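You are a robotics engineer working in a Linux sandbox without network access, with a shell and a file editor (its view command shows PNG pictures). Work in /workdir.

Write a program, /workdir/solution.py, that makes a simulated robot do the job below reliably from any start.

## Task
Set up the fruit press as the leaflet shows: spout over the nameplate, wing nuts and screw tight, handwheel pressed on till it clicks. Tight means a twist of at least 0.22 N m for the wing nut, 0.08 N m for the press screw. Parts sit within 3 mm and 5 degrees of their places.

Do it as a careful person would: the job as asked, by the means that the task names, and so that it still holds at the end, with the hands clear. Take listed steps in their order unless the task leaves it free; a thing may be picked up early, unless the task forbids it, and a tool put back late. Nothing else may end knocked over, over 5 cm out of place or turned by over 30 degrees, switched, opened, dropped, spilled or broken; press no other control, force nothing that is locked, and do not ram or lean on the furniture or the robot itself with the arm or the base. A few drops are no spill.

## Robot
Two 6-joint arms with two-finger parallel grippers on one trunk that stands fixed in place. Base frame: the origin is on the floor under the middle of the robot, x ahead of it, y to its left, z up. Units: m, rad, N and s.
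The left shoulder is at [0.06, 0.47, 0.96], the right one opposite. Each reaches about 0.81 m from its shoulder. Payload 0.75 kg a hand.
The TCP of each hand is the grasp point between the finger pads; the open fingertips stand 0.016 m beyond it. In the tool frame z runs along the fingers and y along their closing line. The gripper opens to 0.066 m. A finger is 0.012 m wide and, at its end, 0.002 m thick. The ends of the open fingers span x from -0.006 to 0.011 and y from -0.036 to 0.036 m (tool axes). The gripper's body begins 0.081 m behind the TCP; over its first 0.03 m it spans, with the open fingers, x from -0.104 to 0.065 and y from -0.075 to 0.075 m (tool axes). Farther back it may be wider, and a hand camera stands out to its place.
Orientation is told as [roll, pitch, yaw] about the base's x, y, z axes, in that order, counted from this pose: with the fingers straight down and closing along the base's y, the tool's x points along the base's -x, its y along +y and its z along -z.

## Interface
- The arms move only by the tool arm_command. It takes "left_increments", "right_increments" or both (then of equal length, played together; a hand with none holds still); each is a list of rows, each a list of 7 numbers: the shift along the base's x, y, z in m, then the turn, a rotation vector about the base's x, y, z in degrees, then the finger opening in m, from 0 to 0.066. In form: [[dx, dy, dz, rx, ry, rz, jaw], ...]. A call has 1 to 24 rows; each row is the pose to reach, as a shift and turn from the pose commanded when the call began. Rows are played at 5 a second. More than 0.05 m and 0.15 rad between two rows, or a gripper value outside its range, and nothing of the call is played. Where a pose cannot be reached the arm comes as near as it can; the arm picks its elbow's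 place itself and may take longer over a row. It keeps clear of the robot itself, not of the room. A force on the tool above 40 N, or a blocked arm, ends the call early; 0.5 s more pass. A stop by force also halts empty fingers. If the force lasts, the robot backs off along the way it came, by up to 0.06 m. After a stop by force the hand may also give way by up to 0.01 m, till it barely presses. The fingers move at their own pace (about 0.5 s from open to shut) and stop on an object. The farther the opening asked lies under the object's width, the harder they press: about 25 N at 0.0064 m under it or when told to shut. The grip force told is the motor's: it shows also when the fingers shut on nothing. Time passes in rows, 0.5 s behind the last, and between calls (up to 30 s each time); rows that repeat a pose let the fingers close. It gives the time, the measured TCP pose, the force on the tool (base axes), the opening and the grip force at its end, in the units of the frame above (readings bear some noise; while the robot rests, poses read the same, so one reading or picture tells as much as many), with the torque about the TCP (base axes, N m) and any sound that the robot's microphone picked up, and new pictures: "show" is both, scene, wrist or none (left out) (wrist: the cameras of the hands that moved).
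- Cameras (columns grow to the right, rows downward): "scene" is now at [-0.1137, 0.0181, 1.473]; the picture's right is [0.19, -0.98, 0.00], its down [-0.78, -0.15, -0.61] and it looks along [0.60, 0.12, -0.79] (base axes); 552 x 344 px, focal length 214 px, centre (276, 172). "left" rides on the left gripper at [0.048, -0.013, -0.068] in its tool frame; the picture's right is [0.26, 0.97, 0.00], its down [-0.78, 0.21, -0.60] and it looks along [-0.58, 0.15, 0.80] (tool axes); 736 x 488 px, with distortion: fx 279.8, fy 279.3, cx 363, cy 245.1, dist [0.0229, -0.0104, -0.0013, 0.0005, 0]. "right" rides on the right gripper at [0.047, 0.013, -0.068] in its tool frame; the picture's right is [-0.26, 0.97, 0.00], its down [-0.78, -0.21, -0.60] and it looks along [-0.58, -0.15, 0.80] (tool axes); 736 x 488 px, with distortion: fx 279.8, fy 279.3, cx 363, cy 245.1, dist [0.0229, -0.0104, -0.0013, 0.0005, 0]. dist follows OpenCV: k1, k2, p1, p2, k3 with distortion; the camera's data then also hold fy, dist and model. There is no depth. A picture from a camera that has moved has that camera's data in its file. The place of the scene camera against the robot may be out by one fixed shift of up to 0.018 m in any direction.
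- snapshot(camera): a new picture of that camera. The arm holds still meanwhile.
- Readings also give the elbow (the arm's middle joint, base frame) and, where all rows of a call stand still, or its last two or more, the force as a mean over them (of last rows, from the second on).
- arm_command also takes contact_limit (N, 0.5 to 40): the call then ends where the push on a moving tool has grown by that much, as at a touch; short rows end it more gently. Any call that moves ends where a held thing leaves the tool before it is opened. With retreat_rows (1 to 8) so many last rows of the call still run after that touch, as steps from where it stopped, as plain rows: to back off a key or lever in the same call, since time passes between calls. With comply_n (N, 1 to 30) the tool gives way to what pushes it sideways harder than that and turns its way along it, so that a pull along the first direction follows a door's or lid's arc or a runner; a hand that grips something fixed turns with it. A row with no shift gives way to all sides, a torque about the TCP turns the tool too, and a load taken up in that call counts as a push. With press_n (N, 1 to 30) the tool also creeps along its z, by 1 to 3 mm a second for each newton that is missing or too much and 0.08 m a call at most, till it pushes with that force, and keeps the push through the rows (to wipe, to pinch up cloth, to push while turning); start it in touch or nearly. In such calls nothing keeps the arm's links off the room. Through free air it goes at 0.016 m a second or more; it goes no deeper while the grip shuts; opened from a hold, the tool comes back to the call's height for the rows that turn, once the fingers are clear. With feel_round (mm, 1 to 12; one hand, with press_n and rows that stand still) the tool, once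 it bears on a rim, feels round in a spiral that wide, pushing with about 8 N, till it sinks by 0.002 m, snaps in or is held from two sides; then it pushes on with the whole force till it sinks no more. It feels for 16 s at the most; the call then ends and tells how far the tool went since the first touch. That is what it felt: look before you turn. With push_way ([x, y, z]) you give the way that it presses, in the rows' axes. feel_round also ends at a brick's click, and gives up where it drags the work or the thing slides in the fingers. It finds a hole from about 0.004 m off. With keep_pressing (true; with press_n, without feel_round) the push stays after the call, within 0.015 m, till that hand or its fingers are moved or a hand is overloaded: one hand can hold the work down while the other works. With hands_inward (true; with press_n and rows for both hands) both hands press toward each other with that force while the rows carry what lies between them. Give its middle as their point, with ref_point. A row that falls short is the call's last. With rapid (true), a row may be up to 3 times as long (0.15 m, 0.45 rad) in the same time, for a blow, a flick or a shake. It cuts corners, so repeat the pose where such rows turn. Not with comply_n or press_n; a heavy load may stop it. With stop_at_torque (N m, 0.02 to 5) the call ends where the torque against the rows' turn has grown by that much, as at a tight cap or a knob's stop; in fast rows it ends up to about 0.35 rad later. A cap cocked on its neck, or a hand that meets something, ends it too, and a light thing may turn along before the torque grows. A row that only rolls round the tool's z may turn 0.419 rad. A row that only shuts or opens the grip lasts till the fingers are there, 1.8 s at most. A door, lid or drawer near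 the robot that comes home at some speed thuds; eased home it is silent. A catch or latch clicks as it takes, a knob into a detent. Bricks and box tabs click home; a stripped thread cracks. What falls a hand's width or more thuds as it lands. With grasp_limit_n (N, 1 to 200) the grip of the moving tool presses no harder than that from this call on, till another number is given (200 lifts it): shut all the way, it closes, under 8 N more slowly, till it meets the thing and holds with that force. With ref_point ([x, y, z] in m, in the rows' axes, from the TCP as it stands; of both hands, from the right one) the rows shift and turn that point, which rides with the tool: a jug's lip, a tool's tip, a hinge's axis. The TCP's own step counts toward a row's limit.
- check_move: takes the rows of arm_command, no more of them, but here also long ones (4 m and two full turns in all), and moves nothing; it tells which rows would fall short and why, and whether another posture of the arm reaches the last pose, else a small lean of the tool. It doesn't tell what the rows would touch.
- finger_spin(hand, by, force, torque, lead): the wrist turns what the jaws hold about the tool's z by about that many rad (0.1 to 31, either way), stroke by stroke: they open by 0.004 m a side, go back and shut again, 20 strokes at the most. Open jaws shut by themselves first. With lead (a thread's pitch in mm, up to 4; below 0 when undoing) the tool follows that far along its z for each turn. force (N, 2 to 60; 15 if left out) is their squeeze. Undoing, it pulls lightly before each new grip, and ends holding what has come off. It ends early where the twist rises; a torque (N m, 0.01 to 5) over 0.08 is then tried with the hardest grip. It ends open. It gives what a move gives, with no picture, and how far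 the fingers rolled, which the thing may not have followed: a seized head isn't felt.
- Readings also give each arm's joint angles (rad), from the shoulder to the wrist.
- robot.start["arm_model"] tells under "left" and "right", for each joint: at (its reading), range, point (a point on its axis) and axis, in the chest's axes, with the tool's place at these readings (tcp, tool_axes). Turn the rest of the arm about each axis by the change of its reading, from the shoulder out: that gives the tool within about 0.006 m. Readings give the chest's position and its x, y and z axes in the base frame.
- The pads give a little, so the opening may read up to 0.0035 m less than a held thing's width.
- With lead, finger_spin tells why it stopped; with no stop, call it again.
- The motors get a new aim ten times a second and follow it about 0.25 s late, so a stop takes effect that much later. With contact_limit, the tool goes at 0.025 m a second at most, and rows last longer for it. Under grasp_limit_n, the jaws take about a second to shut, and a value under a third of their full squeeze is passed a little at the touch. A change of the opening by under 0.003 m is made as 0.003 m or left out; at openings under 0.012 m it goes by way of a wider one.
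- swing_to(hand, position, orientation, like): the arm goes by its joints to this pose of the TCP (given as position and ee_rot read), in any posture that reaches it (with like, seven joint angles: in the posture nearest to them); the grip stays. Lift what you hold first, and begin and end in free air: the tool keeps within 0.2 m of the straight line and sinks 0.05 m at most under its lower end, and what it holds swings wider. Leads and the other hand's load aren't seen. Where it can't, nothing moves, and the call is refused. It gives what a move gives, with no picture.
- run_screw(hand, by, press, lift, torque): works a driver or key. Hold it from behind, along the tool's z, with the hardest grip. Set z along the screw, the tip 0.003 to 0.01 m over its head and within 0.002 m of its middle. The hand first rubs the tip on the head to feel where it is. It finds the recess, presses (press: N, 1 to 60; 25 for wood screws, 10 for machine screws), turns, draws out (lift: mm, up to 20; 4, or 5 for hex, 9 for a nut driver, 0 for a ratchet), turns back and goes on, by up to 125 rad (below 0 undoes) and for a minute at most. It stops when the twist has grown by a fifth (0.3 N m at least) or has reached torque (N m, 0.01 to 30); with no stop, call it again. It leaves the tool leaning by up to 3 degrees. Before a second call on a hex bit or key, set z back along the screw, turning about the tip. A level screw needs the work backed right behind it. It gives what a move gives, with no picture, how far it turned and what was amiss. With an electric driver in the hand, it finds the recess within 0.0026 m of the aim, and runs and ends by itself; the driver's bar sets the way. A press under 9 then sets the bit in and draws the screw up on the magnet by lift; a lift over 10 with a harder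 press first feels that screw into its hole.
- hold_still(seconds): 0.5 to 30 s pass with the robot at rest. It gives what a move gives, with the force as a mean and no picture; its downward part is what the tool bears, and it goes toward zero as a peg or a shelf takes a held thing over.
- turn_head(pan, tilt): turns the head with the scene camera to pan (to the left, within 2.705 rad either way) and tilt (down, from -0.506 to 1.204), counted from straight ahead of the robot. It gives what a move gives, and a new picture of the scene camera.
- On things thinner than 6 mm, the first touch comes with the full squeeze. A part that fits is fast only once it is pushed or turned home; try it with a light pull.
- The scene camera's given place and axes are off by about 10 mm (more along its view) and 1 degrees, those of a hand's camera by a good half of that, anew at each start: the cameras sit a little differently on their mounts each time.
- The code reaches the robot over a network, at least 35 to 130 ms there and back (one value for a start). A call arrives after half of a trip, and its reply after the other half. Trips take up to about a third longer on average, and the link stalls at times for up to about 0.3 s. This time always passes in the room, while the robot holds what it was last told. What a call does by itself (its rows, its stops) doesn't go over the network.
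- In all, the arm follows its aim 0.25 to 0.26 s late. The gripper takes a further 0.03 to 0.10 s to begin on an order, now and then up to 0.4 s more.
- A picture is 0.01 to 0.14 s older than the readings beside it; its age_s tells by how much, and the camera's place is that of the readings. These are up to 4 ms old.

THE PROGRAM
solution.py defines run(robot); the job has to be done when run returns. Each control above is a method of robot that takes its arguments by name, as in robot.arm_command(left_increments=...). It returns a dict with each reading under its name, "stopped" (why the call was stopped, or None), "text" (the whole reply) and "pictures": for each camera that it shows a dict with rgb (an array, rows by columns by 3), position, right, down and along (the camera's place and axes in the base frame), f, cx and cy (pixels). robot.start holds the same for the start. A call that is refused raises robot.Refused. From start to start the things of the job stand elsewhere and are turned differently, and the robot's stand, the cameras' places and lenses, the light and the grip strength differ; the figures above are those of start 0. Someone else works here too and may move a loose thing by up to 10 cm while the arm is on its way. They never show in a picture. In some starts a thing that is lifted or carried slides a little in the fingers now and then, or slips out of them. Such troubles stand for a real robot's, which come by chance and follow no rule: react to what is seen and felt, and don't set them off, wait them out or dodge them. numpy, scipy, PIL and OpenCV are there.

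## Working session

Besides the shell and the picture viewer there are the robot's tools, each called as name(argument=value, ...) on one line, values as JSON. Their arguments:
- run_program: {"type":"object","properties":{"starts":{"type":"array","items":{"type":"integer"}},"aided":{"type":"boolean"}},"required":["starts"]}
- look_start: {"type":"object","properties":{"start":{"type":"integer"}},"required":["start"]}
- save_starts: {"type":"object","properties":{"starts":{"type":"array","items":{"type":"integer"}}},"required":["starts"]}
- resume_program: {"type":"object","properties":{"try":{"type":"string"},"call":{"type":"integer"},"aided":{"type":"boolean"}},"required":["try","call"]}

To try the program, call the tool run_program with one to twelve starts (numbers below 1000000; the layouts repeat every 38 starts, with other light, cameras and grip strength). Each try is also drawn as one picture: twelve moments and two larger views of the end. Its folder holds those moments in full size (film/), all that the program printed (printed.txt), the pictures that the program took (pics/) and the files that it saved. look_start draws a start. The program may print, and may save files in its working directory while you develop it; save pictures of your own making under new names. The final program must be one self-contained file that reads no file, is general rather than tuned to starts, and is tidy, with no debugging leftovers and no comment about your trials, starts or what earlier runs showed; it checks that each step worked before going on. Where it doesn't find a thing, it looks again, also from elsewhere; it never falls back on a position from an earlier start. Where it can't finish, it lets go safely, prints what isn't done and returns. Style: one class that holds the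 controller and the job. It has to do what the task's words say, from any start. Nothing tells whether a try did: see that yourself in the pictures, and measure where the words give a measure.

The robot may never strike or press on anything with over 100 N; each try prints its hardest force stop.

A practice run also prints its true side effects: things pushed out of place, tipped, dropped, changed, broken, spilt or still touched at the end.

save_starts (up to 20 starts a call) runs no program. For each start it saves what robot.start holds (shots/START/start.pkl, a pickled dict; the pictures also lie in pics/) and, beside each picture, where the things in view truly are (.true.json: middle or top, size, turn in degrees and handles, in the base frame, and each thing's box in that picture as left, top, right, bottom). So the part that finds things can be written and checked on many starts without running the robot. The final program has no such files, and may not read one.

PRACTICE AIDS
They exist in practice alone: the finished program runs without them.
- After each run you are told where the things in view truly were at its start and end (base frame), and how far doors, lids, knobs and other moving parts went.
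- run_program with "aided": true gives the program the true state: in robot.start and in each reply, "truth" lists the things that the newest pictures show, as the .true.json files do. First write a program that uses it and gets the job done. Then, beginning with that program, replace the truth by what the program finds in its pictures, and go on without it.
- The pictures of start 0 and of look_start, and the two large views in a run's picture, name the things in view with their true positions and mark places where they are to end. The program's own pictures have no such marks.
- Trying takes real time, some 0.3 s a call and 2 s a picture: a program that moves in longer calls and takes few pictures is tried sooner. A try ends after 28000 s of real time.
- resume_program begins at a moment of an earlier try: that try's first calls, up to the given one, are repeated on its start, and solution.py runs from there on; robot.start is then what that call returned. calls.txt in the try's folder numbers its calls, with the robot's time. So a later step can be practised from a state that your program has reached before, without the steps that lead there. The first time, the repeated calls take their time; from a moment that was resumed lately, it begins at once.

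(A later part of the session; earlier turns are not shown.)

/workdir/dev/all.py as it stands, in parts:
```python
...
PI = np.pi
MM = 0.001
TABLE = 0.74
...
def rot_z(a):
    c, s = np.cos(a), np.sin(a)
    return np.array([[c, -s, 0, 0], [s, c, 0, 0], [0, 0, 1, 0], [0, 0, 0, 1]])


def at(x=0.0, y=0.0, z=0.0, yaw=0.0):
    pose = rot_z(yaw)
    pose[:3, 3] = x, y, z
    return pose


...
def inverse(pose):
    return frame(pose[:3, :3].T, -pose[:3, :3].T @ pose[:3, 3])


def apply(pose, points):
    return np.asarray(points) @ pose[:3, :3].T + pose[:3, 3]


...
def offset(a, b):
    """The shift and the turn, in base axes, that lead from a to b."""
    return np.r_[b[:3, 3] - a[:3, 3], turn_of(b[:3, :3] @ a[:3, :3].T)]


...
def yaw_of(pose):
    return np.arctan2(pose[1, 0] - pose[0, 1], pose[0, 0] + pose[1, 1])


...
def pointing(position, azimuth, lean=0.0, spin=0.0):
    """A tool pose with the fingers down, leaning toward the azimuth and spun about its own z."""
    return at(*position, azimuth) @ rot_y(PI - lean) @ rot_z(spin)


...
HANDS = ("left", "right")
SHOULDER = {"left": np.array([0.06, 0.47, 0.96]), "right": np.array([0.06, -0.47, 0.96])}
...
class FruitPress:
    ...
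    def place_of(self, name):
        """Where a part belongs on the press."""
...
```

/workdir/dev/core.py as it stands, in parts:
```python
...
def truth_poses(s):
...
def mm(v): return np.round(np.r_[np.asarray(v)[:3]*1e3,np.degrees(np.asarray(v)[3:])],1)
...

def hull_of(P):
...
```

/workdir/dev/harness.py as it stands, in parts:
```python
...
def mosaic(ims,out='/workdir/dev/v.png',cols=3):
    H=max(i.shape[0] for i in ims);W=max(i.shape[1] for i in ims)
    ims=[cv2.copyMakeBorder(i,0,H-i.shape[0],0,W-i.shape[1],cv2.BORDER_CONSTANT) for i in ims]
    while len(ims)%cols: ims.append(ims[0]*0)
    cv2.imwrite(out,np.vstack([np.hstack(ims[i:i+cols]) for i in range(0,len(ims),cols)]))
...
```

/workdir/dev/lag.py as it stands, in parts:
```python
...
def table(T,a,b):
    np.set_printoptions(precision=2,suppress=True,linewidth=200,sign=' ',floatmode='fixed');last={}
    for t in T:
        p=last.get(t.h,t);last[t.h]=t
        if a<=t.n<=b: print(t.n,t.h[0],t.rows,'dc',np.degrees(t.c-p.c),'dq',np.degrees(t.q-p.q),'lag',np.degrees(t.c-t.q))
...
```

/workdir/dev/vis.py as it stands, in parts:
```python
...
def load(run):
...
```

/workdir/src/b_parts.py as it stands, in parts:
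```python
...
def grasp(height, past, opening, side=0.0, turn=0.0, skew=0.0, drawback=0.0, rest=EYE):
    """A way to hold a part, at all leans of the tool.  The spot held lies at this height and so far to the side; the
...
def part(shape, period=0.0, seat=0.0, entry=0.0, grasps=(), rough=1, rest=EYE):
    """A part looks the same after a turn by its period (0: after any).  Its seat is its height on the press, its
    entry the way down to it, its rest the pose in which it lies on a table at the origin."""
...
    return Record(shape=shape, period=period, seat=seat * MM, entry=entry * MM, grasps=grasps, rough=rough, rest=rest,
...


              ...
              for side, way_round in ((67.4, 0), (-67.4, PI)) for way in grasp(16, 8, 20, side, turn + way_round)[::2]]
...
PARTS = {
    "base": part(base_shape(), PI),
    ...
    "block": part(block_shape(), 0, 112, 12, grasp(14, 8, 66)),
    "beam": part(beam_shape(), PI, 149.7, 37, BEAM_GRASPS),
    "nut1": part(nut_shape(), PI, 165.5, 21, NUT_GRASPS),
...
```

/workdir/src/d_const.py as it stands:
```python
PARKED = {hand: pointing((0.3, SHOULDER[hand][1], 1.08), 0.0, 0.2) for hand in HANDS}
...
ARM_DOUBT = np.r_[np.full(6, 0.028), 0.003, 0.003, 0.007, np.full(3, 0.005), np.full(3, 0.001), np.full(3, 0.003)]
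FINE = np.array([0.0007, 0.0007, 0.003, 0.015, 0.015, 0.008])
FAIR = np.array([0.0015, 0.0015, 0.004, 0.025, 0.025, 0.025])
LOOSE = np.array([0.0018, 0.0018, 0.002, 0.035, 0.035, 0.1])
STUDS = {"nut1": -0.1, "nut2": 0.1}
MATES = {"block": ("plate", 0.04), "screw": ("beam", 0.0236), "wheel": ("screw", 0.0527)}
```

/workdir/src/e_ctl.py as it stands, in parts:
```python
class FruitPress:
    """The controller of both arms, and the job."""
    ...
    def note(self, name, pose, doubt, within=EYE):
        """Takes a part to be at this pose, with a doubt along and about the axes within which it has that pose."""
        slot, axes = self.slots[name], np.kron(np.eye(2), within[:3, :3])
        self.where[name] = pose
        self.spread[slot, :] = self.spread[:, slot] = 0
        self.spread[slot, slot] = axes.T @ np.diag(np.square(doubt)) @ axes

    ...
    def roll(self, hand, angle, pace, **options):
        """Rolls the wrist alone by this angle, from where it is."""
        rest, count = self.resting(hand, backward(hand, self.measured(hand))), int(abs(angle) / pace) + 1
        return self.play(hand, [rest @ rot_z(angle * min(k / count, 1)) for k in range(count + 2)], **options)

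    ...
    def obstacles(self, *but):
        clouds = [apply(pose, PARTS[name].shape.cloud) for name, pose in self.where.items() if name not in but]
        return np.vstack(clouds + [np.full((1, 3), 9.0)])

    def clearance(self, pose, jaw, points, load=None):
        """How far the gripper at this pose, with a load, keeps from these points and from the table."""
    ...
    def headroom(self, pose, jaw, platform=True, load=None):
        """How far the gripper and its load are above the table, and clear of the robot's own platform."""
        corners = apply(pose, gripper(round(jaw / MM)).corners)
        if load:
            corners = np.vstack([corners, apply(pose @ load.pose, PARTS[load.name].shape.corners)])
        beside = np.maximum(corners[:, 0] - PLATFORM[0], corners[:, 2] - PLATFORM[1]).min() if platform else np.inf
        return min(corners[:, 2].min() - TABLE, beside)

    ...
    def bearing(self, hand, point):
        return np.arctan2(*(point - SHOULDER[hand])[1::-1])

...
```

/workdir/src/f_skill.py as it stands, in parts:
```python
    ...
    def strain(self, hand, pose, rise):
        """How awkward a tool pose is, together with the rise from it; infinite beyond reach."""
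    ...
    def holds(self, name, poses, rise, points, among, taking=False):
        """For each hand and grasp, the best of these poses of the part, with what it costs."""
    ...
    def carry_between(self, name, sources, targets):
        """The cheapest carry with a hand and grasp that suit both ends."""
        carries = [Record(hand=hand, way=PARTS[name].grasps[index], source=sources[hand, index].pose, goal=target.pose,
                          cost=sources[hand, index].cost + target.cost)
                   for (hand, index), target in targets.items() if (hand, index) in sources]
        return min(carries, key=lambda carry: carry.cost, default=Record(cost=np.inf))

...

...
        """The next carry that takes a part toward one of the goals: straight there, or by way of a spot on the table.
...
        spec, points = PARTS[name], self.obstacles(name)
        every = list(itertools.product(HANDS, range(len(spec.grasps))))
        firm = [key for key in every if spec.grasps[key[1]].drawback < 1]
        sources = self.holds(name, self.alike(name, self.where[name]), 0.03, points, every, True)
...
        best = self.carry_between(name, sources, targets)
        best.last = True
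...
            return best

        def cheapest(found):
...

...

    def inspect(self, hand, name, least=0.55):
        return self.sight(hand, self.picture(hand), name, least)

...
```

View /workdir/dev/v.png

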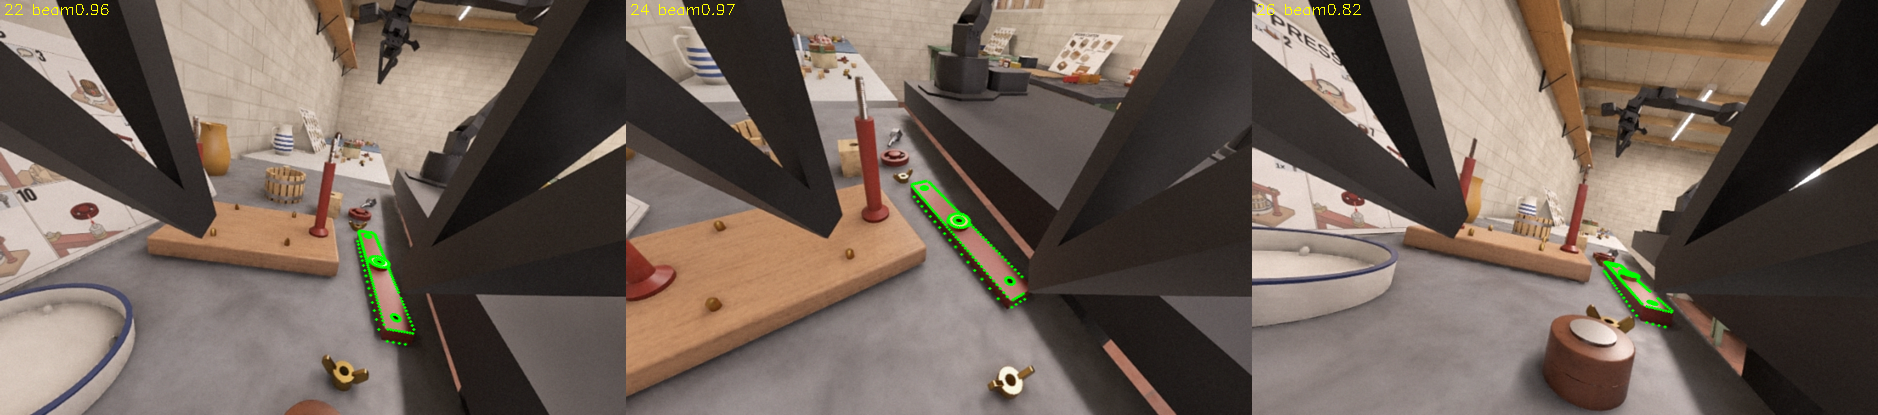

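```bash
cd /workdir; python3 - <<'EOF'
p='src/b_parts.py';t=open(p).read()
t=t.replace('''grasp(9, 6, 50) + grasp(9, 6, 40, drawback=0.3)),''','''BEAM_GRASPS),''')
t=t.replace('''PARTS = {''','''BEAM_GRASPS = grasp(9, 6, 50) + grasp(9, 6, 40, drawback=0.3)
BEAM_GRASPS += [way for turn in np.radians([45, 70, 90, 110, 135]) for way in grasp(19, 2.5, 42, 0, turn, drawback=0.9)[8:]]
PARTS = {''')
t=t.replace('''    return Record(shape=shape, period=period, seat=seat * MM, entry=entry * MM, grasps=grasps, rough=rough, rest=rest,
                  radius=np.hypot(*apply(rest, shape.corners)[:, :2].T).max())''','''    flat = apply(rest, shape.corners)[:, :2]
    flat = flat[ConvexHull(flat).vertices]
    rim = np.vstack([np.linspace(a, b, int(np.linalg.norm(b - a) / 0.015) + 1, False) for a, b in zip(flat, np.roll(flat, 1, 0))])
    return Record(shape=shape, period=period, seat=seat * MM, entry=entry * MM, grasps=grasps, rough=rough, rest=rest,
                  footprint=apply(inverse(rest), np.c_[rim, np.zeros(len(rim))]))''')
open(p,'w').write(t)
p='src/d_const.py';t=open(p).read()
t=t.replace("PLATFORM = (0.2, 0.84)","PLATFORM = (0.19, 0.838)\nUPRIGHT_REACH = 0.548\nCELL = 0.005")
open(p,'w').write(t)
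p='src/f_skill.py';t=open(p).read()
i=t.index('    def free_spots(');j=t.index('    def inspect(')
t=t[:i]+'''    def free_poses(self, name, keep_off):
        """Ways to lay a part on the table, within where things stood at first, and the room it has at each."""
        spec, (low, high) = PARTS[name], self.table
        taken = np.ones(tuple(((high - low) / CELL + 2).astype(int))[::-1], np.uint8)
        for other, pose in [item for item in self.where.items() if item[0] != name] + [("base", pose) for pose in keep_off]:
            cv2.fillConvexPoly(taken, ((apply(pose, PARTS[other].footprint)[:, :2] - low) / CELL).round().astype(np.int32), 0)
        rooms = cv2.distanceTransform(taken, cv2.DIST_L2, 5).T * CELL
        spots, found = np.mgrid[low[0]:high[0]:0.015, low[1]:high[1]:0.015].reshape(2, -1).T, []
        for yaw in np.arange(0, max(spec.period if name != "screw" else 2 * PI, 0.1) - 0.01, PI / 8):
            rims = spots[:, None] + apply(rot_z(yaw) @ spec.rest, np.vstack([spec.footprint, np.zeros(3)]))[:, :2]
            inside = ((rims > low) & (rims < high)).all((1, 2))
            room = rooms[tuple(((rims[inside] - low) / CELL).round().astype(int).T)].min(0)
            found.append(np.c_[spots[inside], np.full(len(room), yaw), room][room > 0.015])
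        return np.vstack(found)

    def plan_carry(self, name, goals, rise, keep_off=()):
        """The next carry that takes a part toward one of the goals: straight there, or by way of a spot on the table.
        Without goals it goes to a spot that is clear of the base at the poses to keep off."""
        spec, points = PARTS[name], self.obstacles(name)
        every = list(itertools.product(HANDS, range(len(spec.grasps))))
        firm = [key for key in every if spec.grasps[key[1]].drawback < 1]
        sources = self.holds(name, self.alike(name, self.where[name]), 0.03, points, every, True)
        targets = self.holds(name, goals, rise, points, firm) if goals else {}
        best = self.carry_between(name, sources, targets)
        best.last = True
        if best.cost < 2.5 or not sources or (goals and not targets):
            return best

        def cheapest(found):
            return {key: found[key].cost for hand in HANDS
                    for key in sorted((key for key in found if key[0] == hand), key=lambda key: found[key].cost)[:5]}

        first = cheapest(sources)
        second = cheapest(targets) or {key: 0.0 for key in firm if spec.grasps[key[1]].lean < 0.01}
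        free = self.free_poses(name, keep_off)
        worry = 25 * np.maximum(0.05 - free[:, 3], 0) + 15 * np.maximum(PLATFORM[0] + 0.09 - free[:, 0], 0)
        for costs in (first, second):
            spans = {hand: np.linalg.norm(free[:, :2] - SHOULDER[hand][:2], axis=1) for hand in HANDS}
            worry += np.min([cost + 10 * np.maximum(np.abs(spans[hand] - 0.43) - 0.11, 0) for (hand, _), cost in costs.items()], 0)
        for _ in range(min(40, len(free))):
            x, y, yaw, _ = free[worry.argmin()]
            worry += 0.7 * (np.hypot(free[:, 0] - x, free[:, 1] - y) < 0.06) * (1 + 9 * (free[:, 2] == yaw))
            alike = self.alike(name, at(x, y, TABLE, yaw) @ spec.rest)
            carry = self.carry_between(name, sources, self.holds(name, alike, 0.03, points, first))
            if carry.cost + 1 < best.cost:
                around = np.vstack([points] + [apply(pose, PARTS["base"].shape.cloud) for pose in keep_off[-1:]])
                onward = self.holds(name, alike, 0.03, around, second, True)
                carry.cost += 1 + self.carry_between(name, onward, targets or onward).cost
                carry.last = False
                best = min(best, carry, key=lambda option: option.cost)
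        return best

'''+t[j:]
open(p,'w').write(t)
p='dev/core.py';t=open(p).read()
t=t[:t.index('def hull_of')]+'''def hull_of(P):
    c=np.vstack([apply(p,PARTS[n].footprint)[:,:2] for n,p in P.items()]);return np.maximum(c.min(0),[PLATFORM[0]+.01,-9]),np.minimum(c.max(0),[c[:,0].min()+.42,9])
'''
open(p,'w').write(t)
EOF
cat > src/f_tow.py <<'EOF'
    # ------------------------------------------------------------ drawing the base within reach

    def out_of_reach(self, base):
        """By how much the worst of the studs and the middle is too far for an upright hand."""
        spots = apply(base, [[-0.1, 0, 0], [0, 0, 0], [0.1, 0, 0]])[:, :2]
        return np.min([np.linalg.norm(spots - SHOULDER[hand][:2], axis=1) for hand in HANDS], 0).max() - UPRIGHT_REACH

    def next_pull(self, base, goal):
        """The post that has the farther way to go, and the next stretch of that way."""
        ways = {side: apply(goal, [side, 0, 0]) - apply(base, [side, 0, 0]) for side in (-0.1, 0.1)}
        side = max(ways, key=lambda key: np.linalg.norm(ways[key]))
        return side, ways[side] * [1, 1, 0] * min(1, 0.07 / (np.linalg.norm(ways[side]) + 1e-9))

    def towed(self, base, side, way):
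        """The poses that the base passes as one post is drawn along a way."""
        poses, count = [base], int(np.linalg.norm(way) / 0.02) + 1
        for _ in range(count):
            turn = side * (poses[-1][:3, 1] @ way) / count / (0.12**2 + side**2)
            poses.append(at(*way / count) @ poses[-1] @ at(side, yaw=turn) @ at(-side))
        return poses[1:]

    def plan_tow(self):
        """The place for the base that takes the least work, the poses on the way there, and the things in that way."""
        base, best = self.where["base"], Record(cost=np.inf)
        rims = {name: apply(pose, PARTS[name].footprint) for name, pose in self.where.items()
                if name != "base" and name not in self.fitted}
        points, first = np.vstack(list(rims.values())), np.cumsum([0] + [len(rim) for rim in rims.values()][:-1])
        options = []
        for x, y, yaw in itertools.product(np.arange(0.28, 0.56, 0.015), np.arange(-0.2, 0.26, 0.015), np.arange(-10, 11) * PI / 18):
            goal = at(x, y, TABLE, yaw_of(base) + yaw)
            front = x - np.abs(goal[0, :2]) @ (0.129, 0.079)
            if front > max(PLATFORM[0] + 0.02, self.table[0][0] - 0.04) and self.out_of_reach(goal) < -0.01:
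                ways = [np.linalg.norm(apply(goal, [side, 0, 0]) - apply(base, [side, 0, 0])) for side in (-0.1, 0.1)]
                lopsided = max(np.linalg.norm((x, y) - SHOULDER[hand][:2]) - span for hand, span in zip(HANDS, (0.66, 0.57)))
                options.append((sum(ways) + 2 * max(lopsided, 0), goal))
        for cost, goal in sorted(options, key=lambda option: option[0]):
            if cost > best.cost:
                break
            poses = [base]
            while len(poses) < 80 and np.linalg.norm(self.next_pull(poses[-1], goal)[1]) > 0.008:
                poses += self.towed(poses[-1], *self.next_pull(poses[-1], goal))
            gaps = np.array([np.linalg.norm(np.maximum(np.abs(apply(inverse(pose), points)[:, :2]) - (0.129, 0.079), 0), axis=1)
                             for pose in poses])
            gaps = np.minimum.reduceat(gaps, first, 1)
            in_way = [name for name, start, least in zip(rims, gaps[0], gaps.min(0)) if least < min(0.02, start - 0.003)]
            cost += sum({"holder": np.inf, "pan": 0.3}.get(name, 0.15) for name in in_way)
            if cost < best.cost:
                best = Record(cost=cost, goal=goal, poses=poses, in_way=in_way)
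        return best

    def plan_pull(self, side, way):
        """The hand and the tool pose that hold a post best over a stretch."""
        base, options = self.where["base"], []
        cloud = PARTS["base"].shape.cloud
        cloud = cloud[(np.hypot(cloud[:, 0] - side, cloud[:, 1]) > 0.01) | (cloud[:, 2] > 0.13)]
        loose, end = self.obstacles("base"), self.towed(base, side, way)[-1]
        for hand, height, turn, lean in itertools.product(HANDS, (0.075, 0.1), np.arange(-3, 4) * 0.35, (0.85, 1.0, 1.15, 1.3)):
            spot = apply(base, [side, 0, height])
            pose = pointing(spot, self.bearing(hand, spot) + turn, lean) @ at(-0.002)
            stations = (pose @ at(z=-0.05), pose, at(*way) @ pose)
            cost = max(self.strain(hand, station, 0.0) for station in stations) + 0.3 * abs(turn) + 10 * height
            options.append((cost, hand, stations))
        for cost, hand, stations in sorted(options, key=lambda option: option[0]):
            if cost < np.inf and all(
                    min(self.clearance(station, 0.05, np.vstack([loose, apply(place, cloud)])), self.headroom(station, 0.05)) > 0.008
                    for station, place in zip(stations, (base, base, end))):
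                return hand, inverse(base) @ stations[1]
        return None, None

EOF
sed -i 's/        self.where = {}$/        self.where, self.fitted, self.table = {}, [], None/' src/e_ctl.py
cat > dev/t6.py <<'EOF'
import sys; sys.path.insert(0,'/workdir/dev')
from core import *
from exp import draw_plan
for S in eval(sys.argv[1]):
  st=pickle.load(open(f'/workdir/shots/{S}/start.pkl','rb'));s=FruitPress(Record(start=st))
  P=truth_poses(S);s.table=hull_of(P)
  for n,p in P.items(): s.note(n,p,[.001]*6)
  t=time.time();print(S,end=' ');plan=None
  if s.out_of_reach(s.where['base'])>0:
    plan=s.plan_tow()
    if plan.cost==np.inf: print('NO TOW');continue
    print('tow',mm(offset(s.where['base'],plan.goal))[[0,1,5]].astype(int),end=' ')
    for name in plan.in_way:
      c=s.plan_carry(name,[],0,plan.poses)
      if c.cost==np.inf: print(name,'STUCK',end=' ');continue
      print(f'{name}>{c.cost:.1f}',end=' ');s.where[name]=c.goal
    for k in range(20):
      if s.out_of_reach(s.where['base'])<0: break
      side,way=s.next_pull(s.where['base'],plan.goal);h,g=s.plan_pull(side,way);print(h[0] if h else 'X',end='');s.where['base']=s.towed(s.where['base'],side,way)[-1]
  draw_plan(S,P,s,plan);print(' |',end=' ')
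  for name in 'pan basket bag plate block beam nut1 nut2 screw wheel'.split():
    if name not in s.where: continue
    spec=PARTS[name];print(name,end=' ')
    for k in range(3):
      c=s.plan_carry(name,s.alike(name,s.place_of(name),0 if name[:3] in('nut','scr') else None),spec.entry+.012)
      if c.cost==np.inf: print('FAIL',end=' ');break
      print(f'{c.hand[0]}{c.cost:.1f}'+('*' if c.way.drawback>.5 else '')+('' if c.last else '>'),end='');s.where[name]=c.goal
      if c.last: break
    s.where[name]=s.place_of(name);print(end=' ')
  print(round(time.time()-t),'s',flush=True)
EOF
cat >> dev/exp.py <<'EOF'
COL=dict(base=(60,130,220),pan=(255,255,255),basket=(60,180,255),bag=(200,255,255),plate=(0,220,220),block=(20,70,150),beam=(0,0,255),nut1=(0,255,0),nut2=(0,255,0),screw=(255,100,0),wheel=(255,0,255),holder=(255,255,0))
def draw_plan(S,P,s,plan):
    im=np.zeros((190,400,3),np.uint8);px=lambda p:np.c_[200-p[:,1]*300,235-p[:,0]*300].astype(np.int32)
    for q in (plan.poses if plan else []): cv2.fillConvexPoly(im,px(apply(q,PARTS['base'].footprint)),(45,45,45))
    (a,b),(c,d)=s.table;cv2.polylines(im,[px(np.array([[a,b],[a,d],[c,d],[c,b]]))],True,(70,70,70))
    for n,p in P.items(): cv2.polylines(im,[px(apply(p,PARTS[n].footprint))],True,tuple(c//3 for c in COL[n]))
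    for n,p in s.where.items(): cv2.polylines(im,[px(apply(p,PARTS[n].footprint))],True,COL[n])
    cv2.putText(im,str(S),(3,14),0,.5,(255,255,255));cv2.imwrite(f'/tmp/plan{S}.png',im)
EOF
cat > dev/both.sh <<'EOF'
export OMP_NUM_THREADS=1 OPENBLAS_NUM_THREADS=1; cd /workdir; (python3 $1 "range(0,19)" > /tmp/o1 2>&1 & python3 $1 "range(19,38)" >/tmp/o2 2>&1; wait); cat /tmp/o1 /tmp/o2
EOF
sh dev/both.sh dev/t6.py
```

```text
0 tow [-105   86  -20] block>1.0 beam>2.7 rrl | pan l1.4>l0.3 basket r3.6>l0.6 bag r3.4>l1.5 plate l0.4 block l0.0 beam FAIL  nut1 l1.3 nut2 r2.9 screw r4.6>l2.5 wheel r2.2>l0.9 14 s
1 tow [-177   23    0] beam>1.2 rrlr | pan l0.2 basket r0.0 bag r0.2 plate l0.4 block l0.2 beam r0.1 nut1 l1.3 nut2 r1.1 screw r3.4 wheel r0.0 10 s
2 tow [-164    1    0] beam>1.2 rllr | pan l0.0 basket r0.1 bag r0.5 plate l0.1 block l0.0 beam l0.1 nut1 l2.4 nut2 r2.4 screw r1.6 wheel r0.6 10 s
3 tow [-72 -18  30] beam>1.1 rr | pan l2.4 basket r0.1 bag r0.1 plate l2.3 block l1.4 beam l2.2 nut1 r3.1 nut2 r2.4 screw r1.8 wheel r0.2 10 s
4 tow [-145  -55 -100] beam>1.2 llllrll | pan l1.1 basket r0.5 bag r2.4 plate l0.1 block l0.0 beam l0.1 nut1 l2.1 nut2 FAIL  screw r1.7 wheel r1.1 10 s
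5 tow [-105  -86   40] nut1>1.1 nut2>1.2 lrrr | pan l2.6>l1.5 basket r0.1 bag r0.1 plate l2.2 block l1.7 beam l1.7 nut1 r1.1 nut2 r1.1 screw r2.3 wheel r0.1 12 s
6 tow [-127  -56   60] beam>1.1 llll | pan l2.9>l1.8 basket r0.1 bag r0.1 plate l2.7 block l2.2 beam r0.2 nut1 l1.5 nut2 r1.7 screw r5.7*>r1.6 wheel r0.1 13 s
7 tow [-28  -4 -10] r | pan l3.3>l2.3 basket r0.1 bag r0.1 plate FAIL  block r1.5 beam r2.0* nut1 l1.8 nut2 r1.7 screw r2.8>r1.6 wheel r0.3 10 s
8 tow [-61   1  40] beam>2.0 lr | pan l0.9 basket r0.1 bag r0.1 plate l1.7 block l1.3 beam l1.6 nut1 FAIL  nut2 r5.1*>r1.9 screw FAIL  wheel r0.1 12 s
9 tow [-50 -47 -50] beam>3.5 lr | pan l0.6 basket r0.1 bag r0.1 plate l1.8 block l1.1 beam l2.1 nut1 l1.8 nut2 r1.2 screw r1.8 wheel r0.7 11 s
10 tow [-140  -26  -20] beam>1.1 lrl | pan l0.4 basket FAIL  bag FAIL  plate l0.0 block l0.0 beam l0.2 nut1 l1.2 nut2 r2.5 screw r4.0>l1.8 wheel r4.4>l0.7 11 s
11 tow [-64  10 -40] beam>3.2 ll | pan l1.1 basket r0.1 bag r0.1 plate l1.5 block l0.9 beam l1.5 nut1 l1.5 nut2 r1.3 screw r6.2*>r1.7 wheel r0.0 13 s
12 tow [-122  -71   20] beam>1.2 llr | pan l1.2 basket r1.4 bag r0.1 plate l1.8 block l1.2 beam l1.9 nut1 l6.4*>l1.2 nut2 r3.6 screw r1.7 wheel r0.3 11 s
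13 tow [-99 -37  20] nut1>1.2 screw>1.1 rrr | pan l2.0 basket r0.1 bag r0.1 plate l2.3 block l1.4 beam r0.2 nut1 l1.1 nut2 r1.4 screw r2.2 wheel r0.0 11 s
14 tow [-79 -39  40] beam>1.1 lll | pan l3.0>l1.9 basket r0.2 bag r0.1 plate l3.0 block l2.2>r1.1 beam l2.8>l1.8 nut1 l1.4 nut2 r2.3 screw r4.2>r1.7 wheel r0.0 17 s
15 tow [-105  -81   20] basket>1.0 beam STUCK nut1>1.8 llrl | pan FAIL  basket r0.1 bag r0.1 plate l2.7>r1.1 block l2.3>r0.8 beam FAIL  nut1 r1.2 nut2 r1.3 screw r3.0 wheel r0.0 13 s
16 tow [-96  12   0] beam>1.2 ll | pan l0.1 basket r0.5 bag r1.4 plate l0.1 block l0.0 beam l0.1 nut1 r6.7*>r2.9 nut2 FAIL  screw r1.6 wheel r0.9 11 s
17 tow [-45  -1 -20] beam>1.3 r | pan l0.2 basket l2.2 bag r1.6>l0.6 plate l0.1 block l0.0 beam l0.2 nut1 l1.9 nut2 r4.1 screw FAIL  wheel r1.1>l0.1 13 s
18 tow [-41 -18   0] beam>1.1 lr | pan l0.5 basket r0.0 bag r0.2 plate l1.1 block l0.9 beam r0.1 nut1 l1.2 nut2 l3.5>r1.6 screw r1.8 wheel r1.3 11 s
19 tow [-102 -119   40] nut2>1.0 lll | pan l3.5>l2.4 basket r0.1 bag r0.2 plate FAIL  block l2.5>r1.1 beam r1.6 nut1 l1.7 nut2 r1.1 screw r5.1*>r1.6 wheel r0.0 13 s
20 tow [-150   27   10] beam>1.1 llll | pan l0.3 basket r0.5 bag FAIL  plate l0.1 block l0.0 beam l0.1 nut1 l1.2 nut2 r5.3*>r1.1 screw r1.7 wheel r1.1 11 s
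21 tow [-96 -15 -10] beam>1.2 lll | pan l0.2 basket r0.5 bag r2.7 plate l0.1 block l0.0 beam l2.1* nut1 l2.3 nut2 r1.2 screw r1.8 wheel r1.1 11 s
22 tow [-53 -27 -10] nut2>1.1 l | pan l0.3 basket r0.7 bag FAIL  plate l0.1 block l0.4 beam l5.0* nut1 l2.2 nut2 l2.1 screw r1.7 wheel r1.3 10 s
23 tow [-131 -125   30] beam>1.7 nut1>1.0 nut2>1.2 wheel>3.1 lllr | pan FAIL  basket r1.1 bag r1.6 plate FAIL  block l2.2>r0.7 beam r0.2 nut1 r1.1 nut2 r1.8 screw r1.6 wheel r0.4 11 s
24 tow [-209   13  -80] beam>1.2 Xrrr | pan l0.6 basket r0.8 bag r0.1 plate l1.4 block l0.9 beam r0.2 nut1 l5.1>l4.0 nut2 r1.2 screw r1.8 wheel r0.0 12 s
25 tow [-40  10  20] beam>2.9 r | pan l0.7 basket r0.0 bag r0.1 plate l1.5 block l1.0 beam r0.1 nut1 l2.4 screw r2.2 wheel r0.0 9 s
26 tow [ -3  31 -20] r | pan l0.2 basket r1.3>l0.2 bag r2.7>l1.5 plate l0.1 block l0.0 beam l2.1* nut1 r2.6>l1.4 screw l1.8 wheel l1.6 12 s
27 tow [-38 -45  20] l | pan FAIL  basket r0.2 bag r0.8 plate l2.2>r1.2 block r0.0 beam r0.2 nut1 r2.3 nut2 r1.1 screw r1.6 wheel r0.0 9 s
28 tow [17  6 50] rll | pan l0.3 basket l2.3 bag r3.0>l1.6 plate l0.0 block l0.2 beam l0.8 nut1 l4.8*>l1.2 nut2 r2.5 screw r4.2>r2.4 wheel r1.4>l0.0 16 s
29 tow [-123  -46   50] beam>4.1 lrl | pan l4.4>l3.3 basket r0.1 bag r2.8>r0.1 plate FAIL  block l2.2>r0.9 beam l4.6>l3.5 nut1 l2.1 nut2 r6.7*>r1.1 screw r3.2>r1.7 wheel r0.0 18 s
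30 tow [-153  -86   20] beam>1.2 llrr | pan l2.2 basket r0.2 bag r0.1 plate l2.9 block l1.5 beam l2.2>l1.2 nut1 l1.1 nut2 r1.1 screw r6.7*>r1.5 wheel r0.4 12 s
31 tow [-149    9    0] beam>2.5 rrrr | pan l1.3>l0.1 basket r0.0 bag r0.2 plate l1.1 block l0.8 beam l1.2 nut1 l3.8 nut2 r2.2 screw r3.3 wheel r0.0 11 s
32 tow [-101  -32   50] beam>1.1 llrr | pan l0.4 basket r0.0 bag r0.2 plate l1.1 block l0.9 beam l1.1 nut1 l1.2 nut2 r1.2 screw r1.7 wheel r0.0 10 s
33 tow [-101  -38   50] beam>1.1 lrr | pan l1.8 basket r0.1 bag r0.8 plate l2.5 block l1.5 beam r0.1 nut1 FAIL  nut2 r1.5 screw r1.6 wheel r0.0 10 s
34 tow [-80 -10 -20] beam STUCK screw>1.1 ll | pan l0.4 basket r0.5 bag l4.0>l0.1 plate l0.1 block l0.0 beam l2.6* nut1 l1.2 nut2 r3.1 screw r1.7 wheel r1.1 12 s
35 tow [-153    5    0] beam>1.1 rllr | pan l1.2 basket r0.1 bag r0.7 plate l0.1 block l0.0 beam l0.1 nut1 l1.2 nut2 r1.1 screw r1.7 wheel r0.5 9 s
36 tow [-62  67 -20] block>1.0 rrl | pan l0.3 basket r2.7 bag r1.3>l0.3 plate l0.0 block l0.2 beam l4.1* nut1 l1.6 nut2 r2.3>l1.2 screw r7.2*>r2.0 wheel r2.4 17 s
37 tow [-79  13  60] beam>1.0 rrlll | pan l0.3 basket r0.6 bag l2.4>l0.1 plate l0.0 block l0.0 beam l0.1 nut1 l1.2 nut2 r1.1 screw r2.0 wheel r1.1 13 s
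```

```bash
cd /workdir; cat > dev/plans.py <<'EOF'
import sys; sys.path.insert(0,'/workdir/dev')
from harness import *
mosaic([cv2.imread(f'/tmp/plan{S}.png') for S in range(38)],cols=5)
EOF
python3 dev/plans.py
```

```text
(no output)
```

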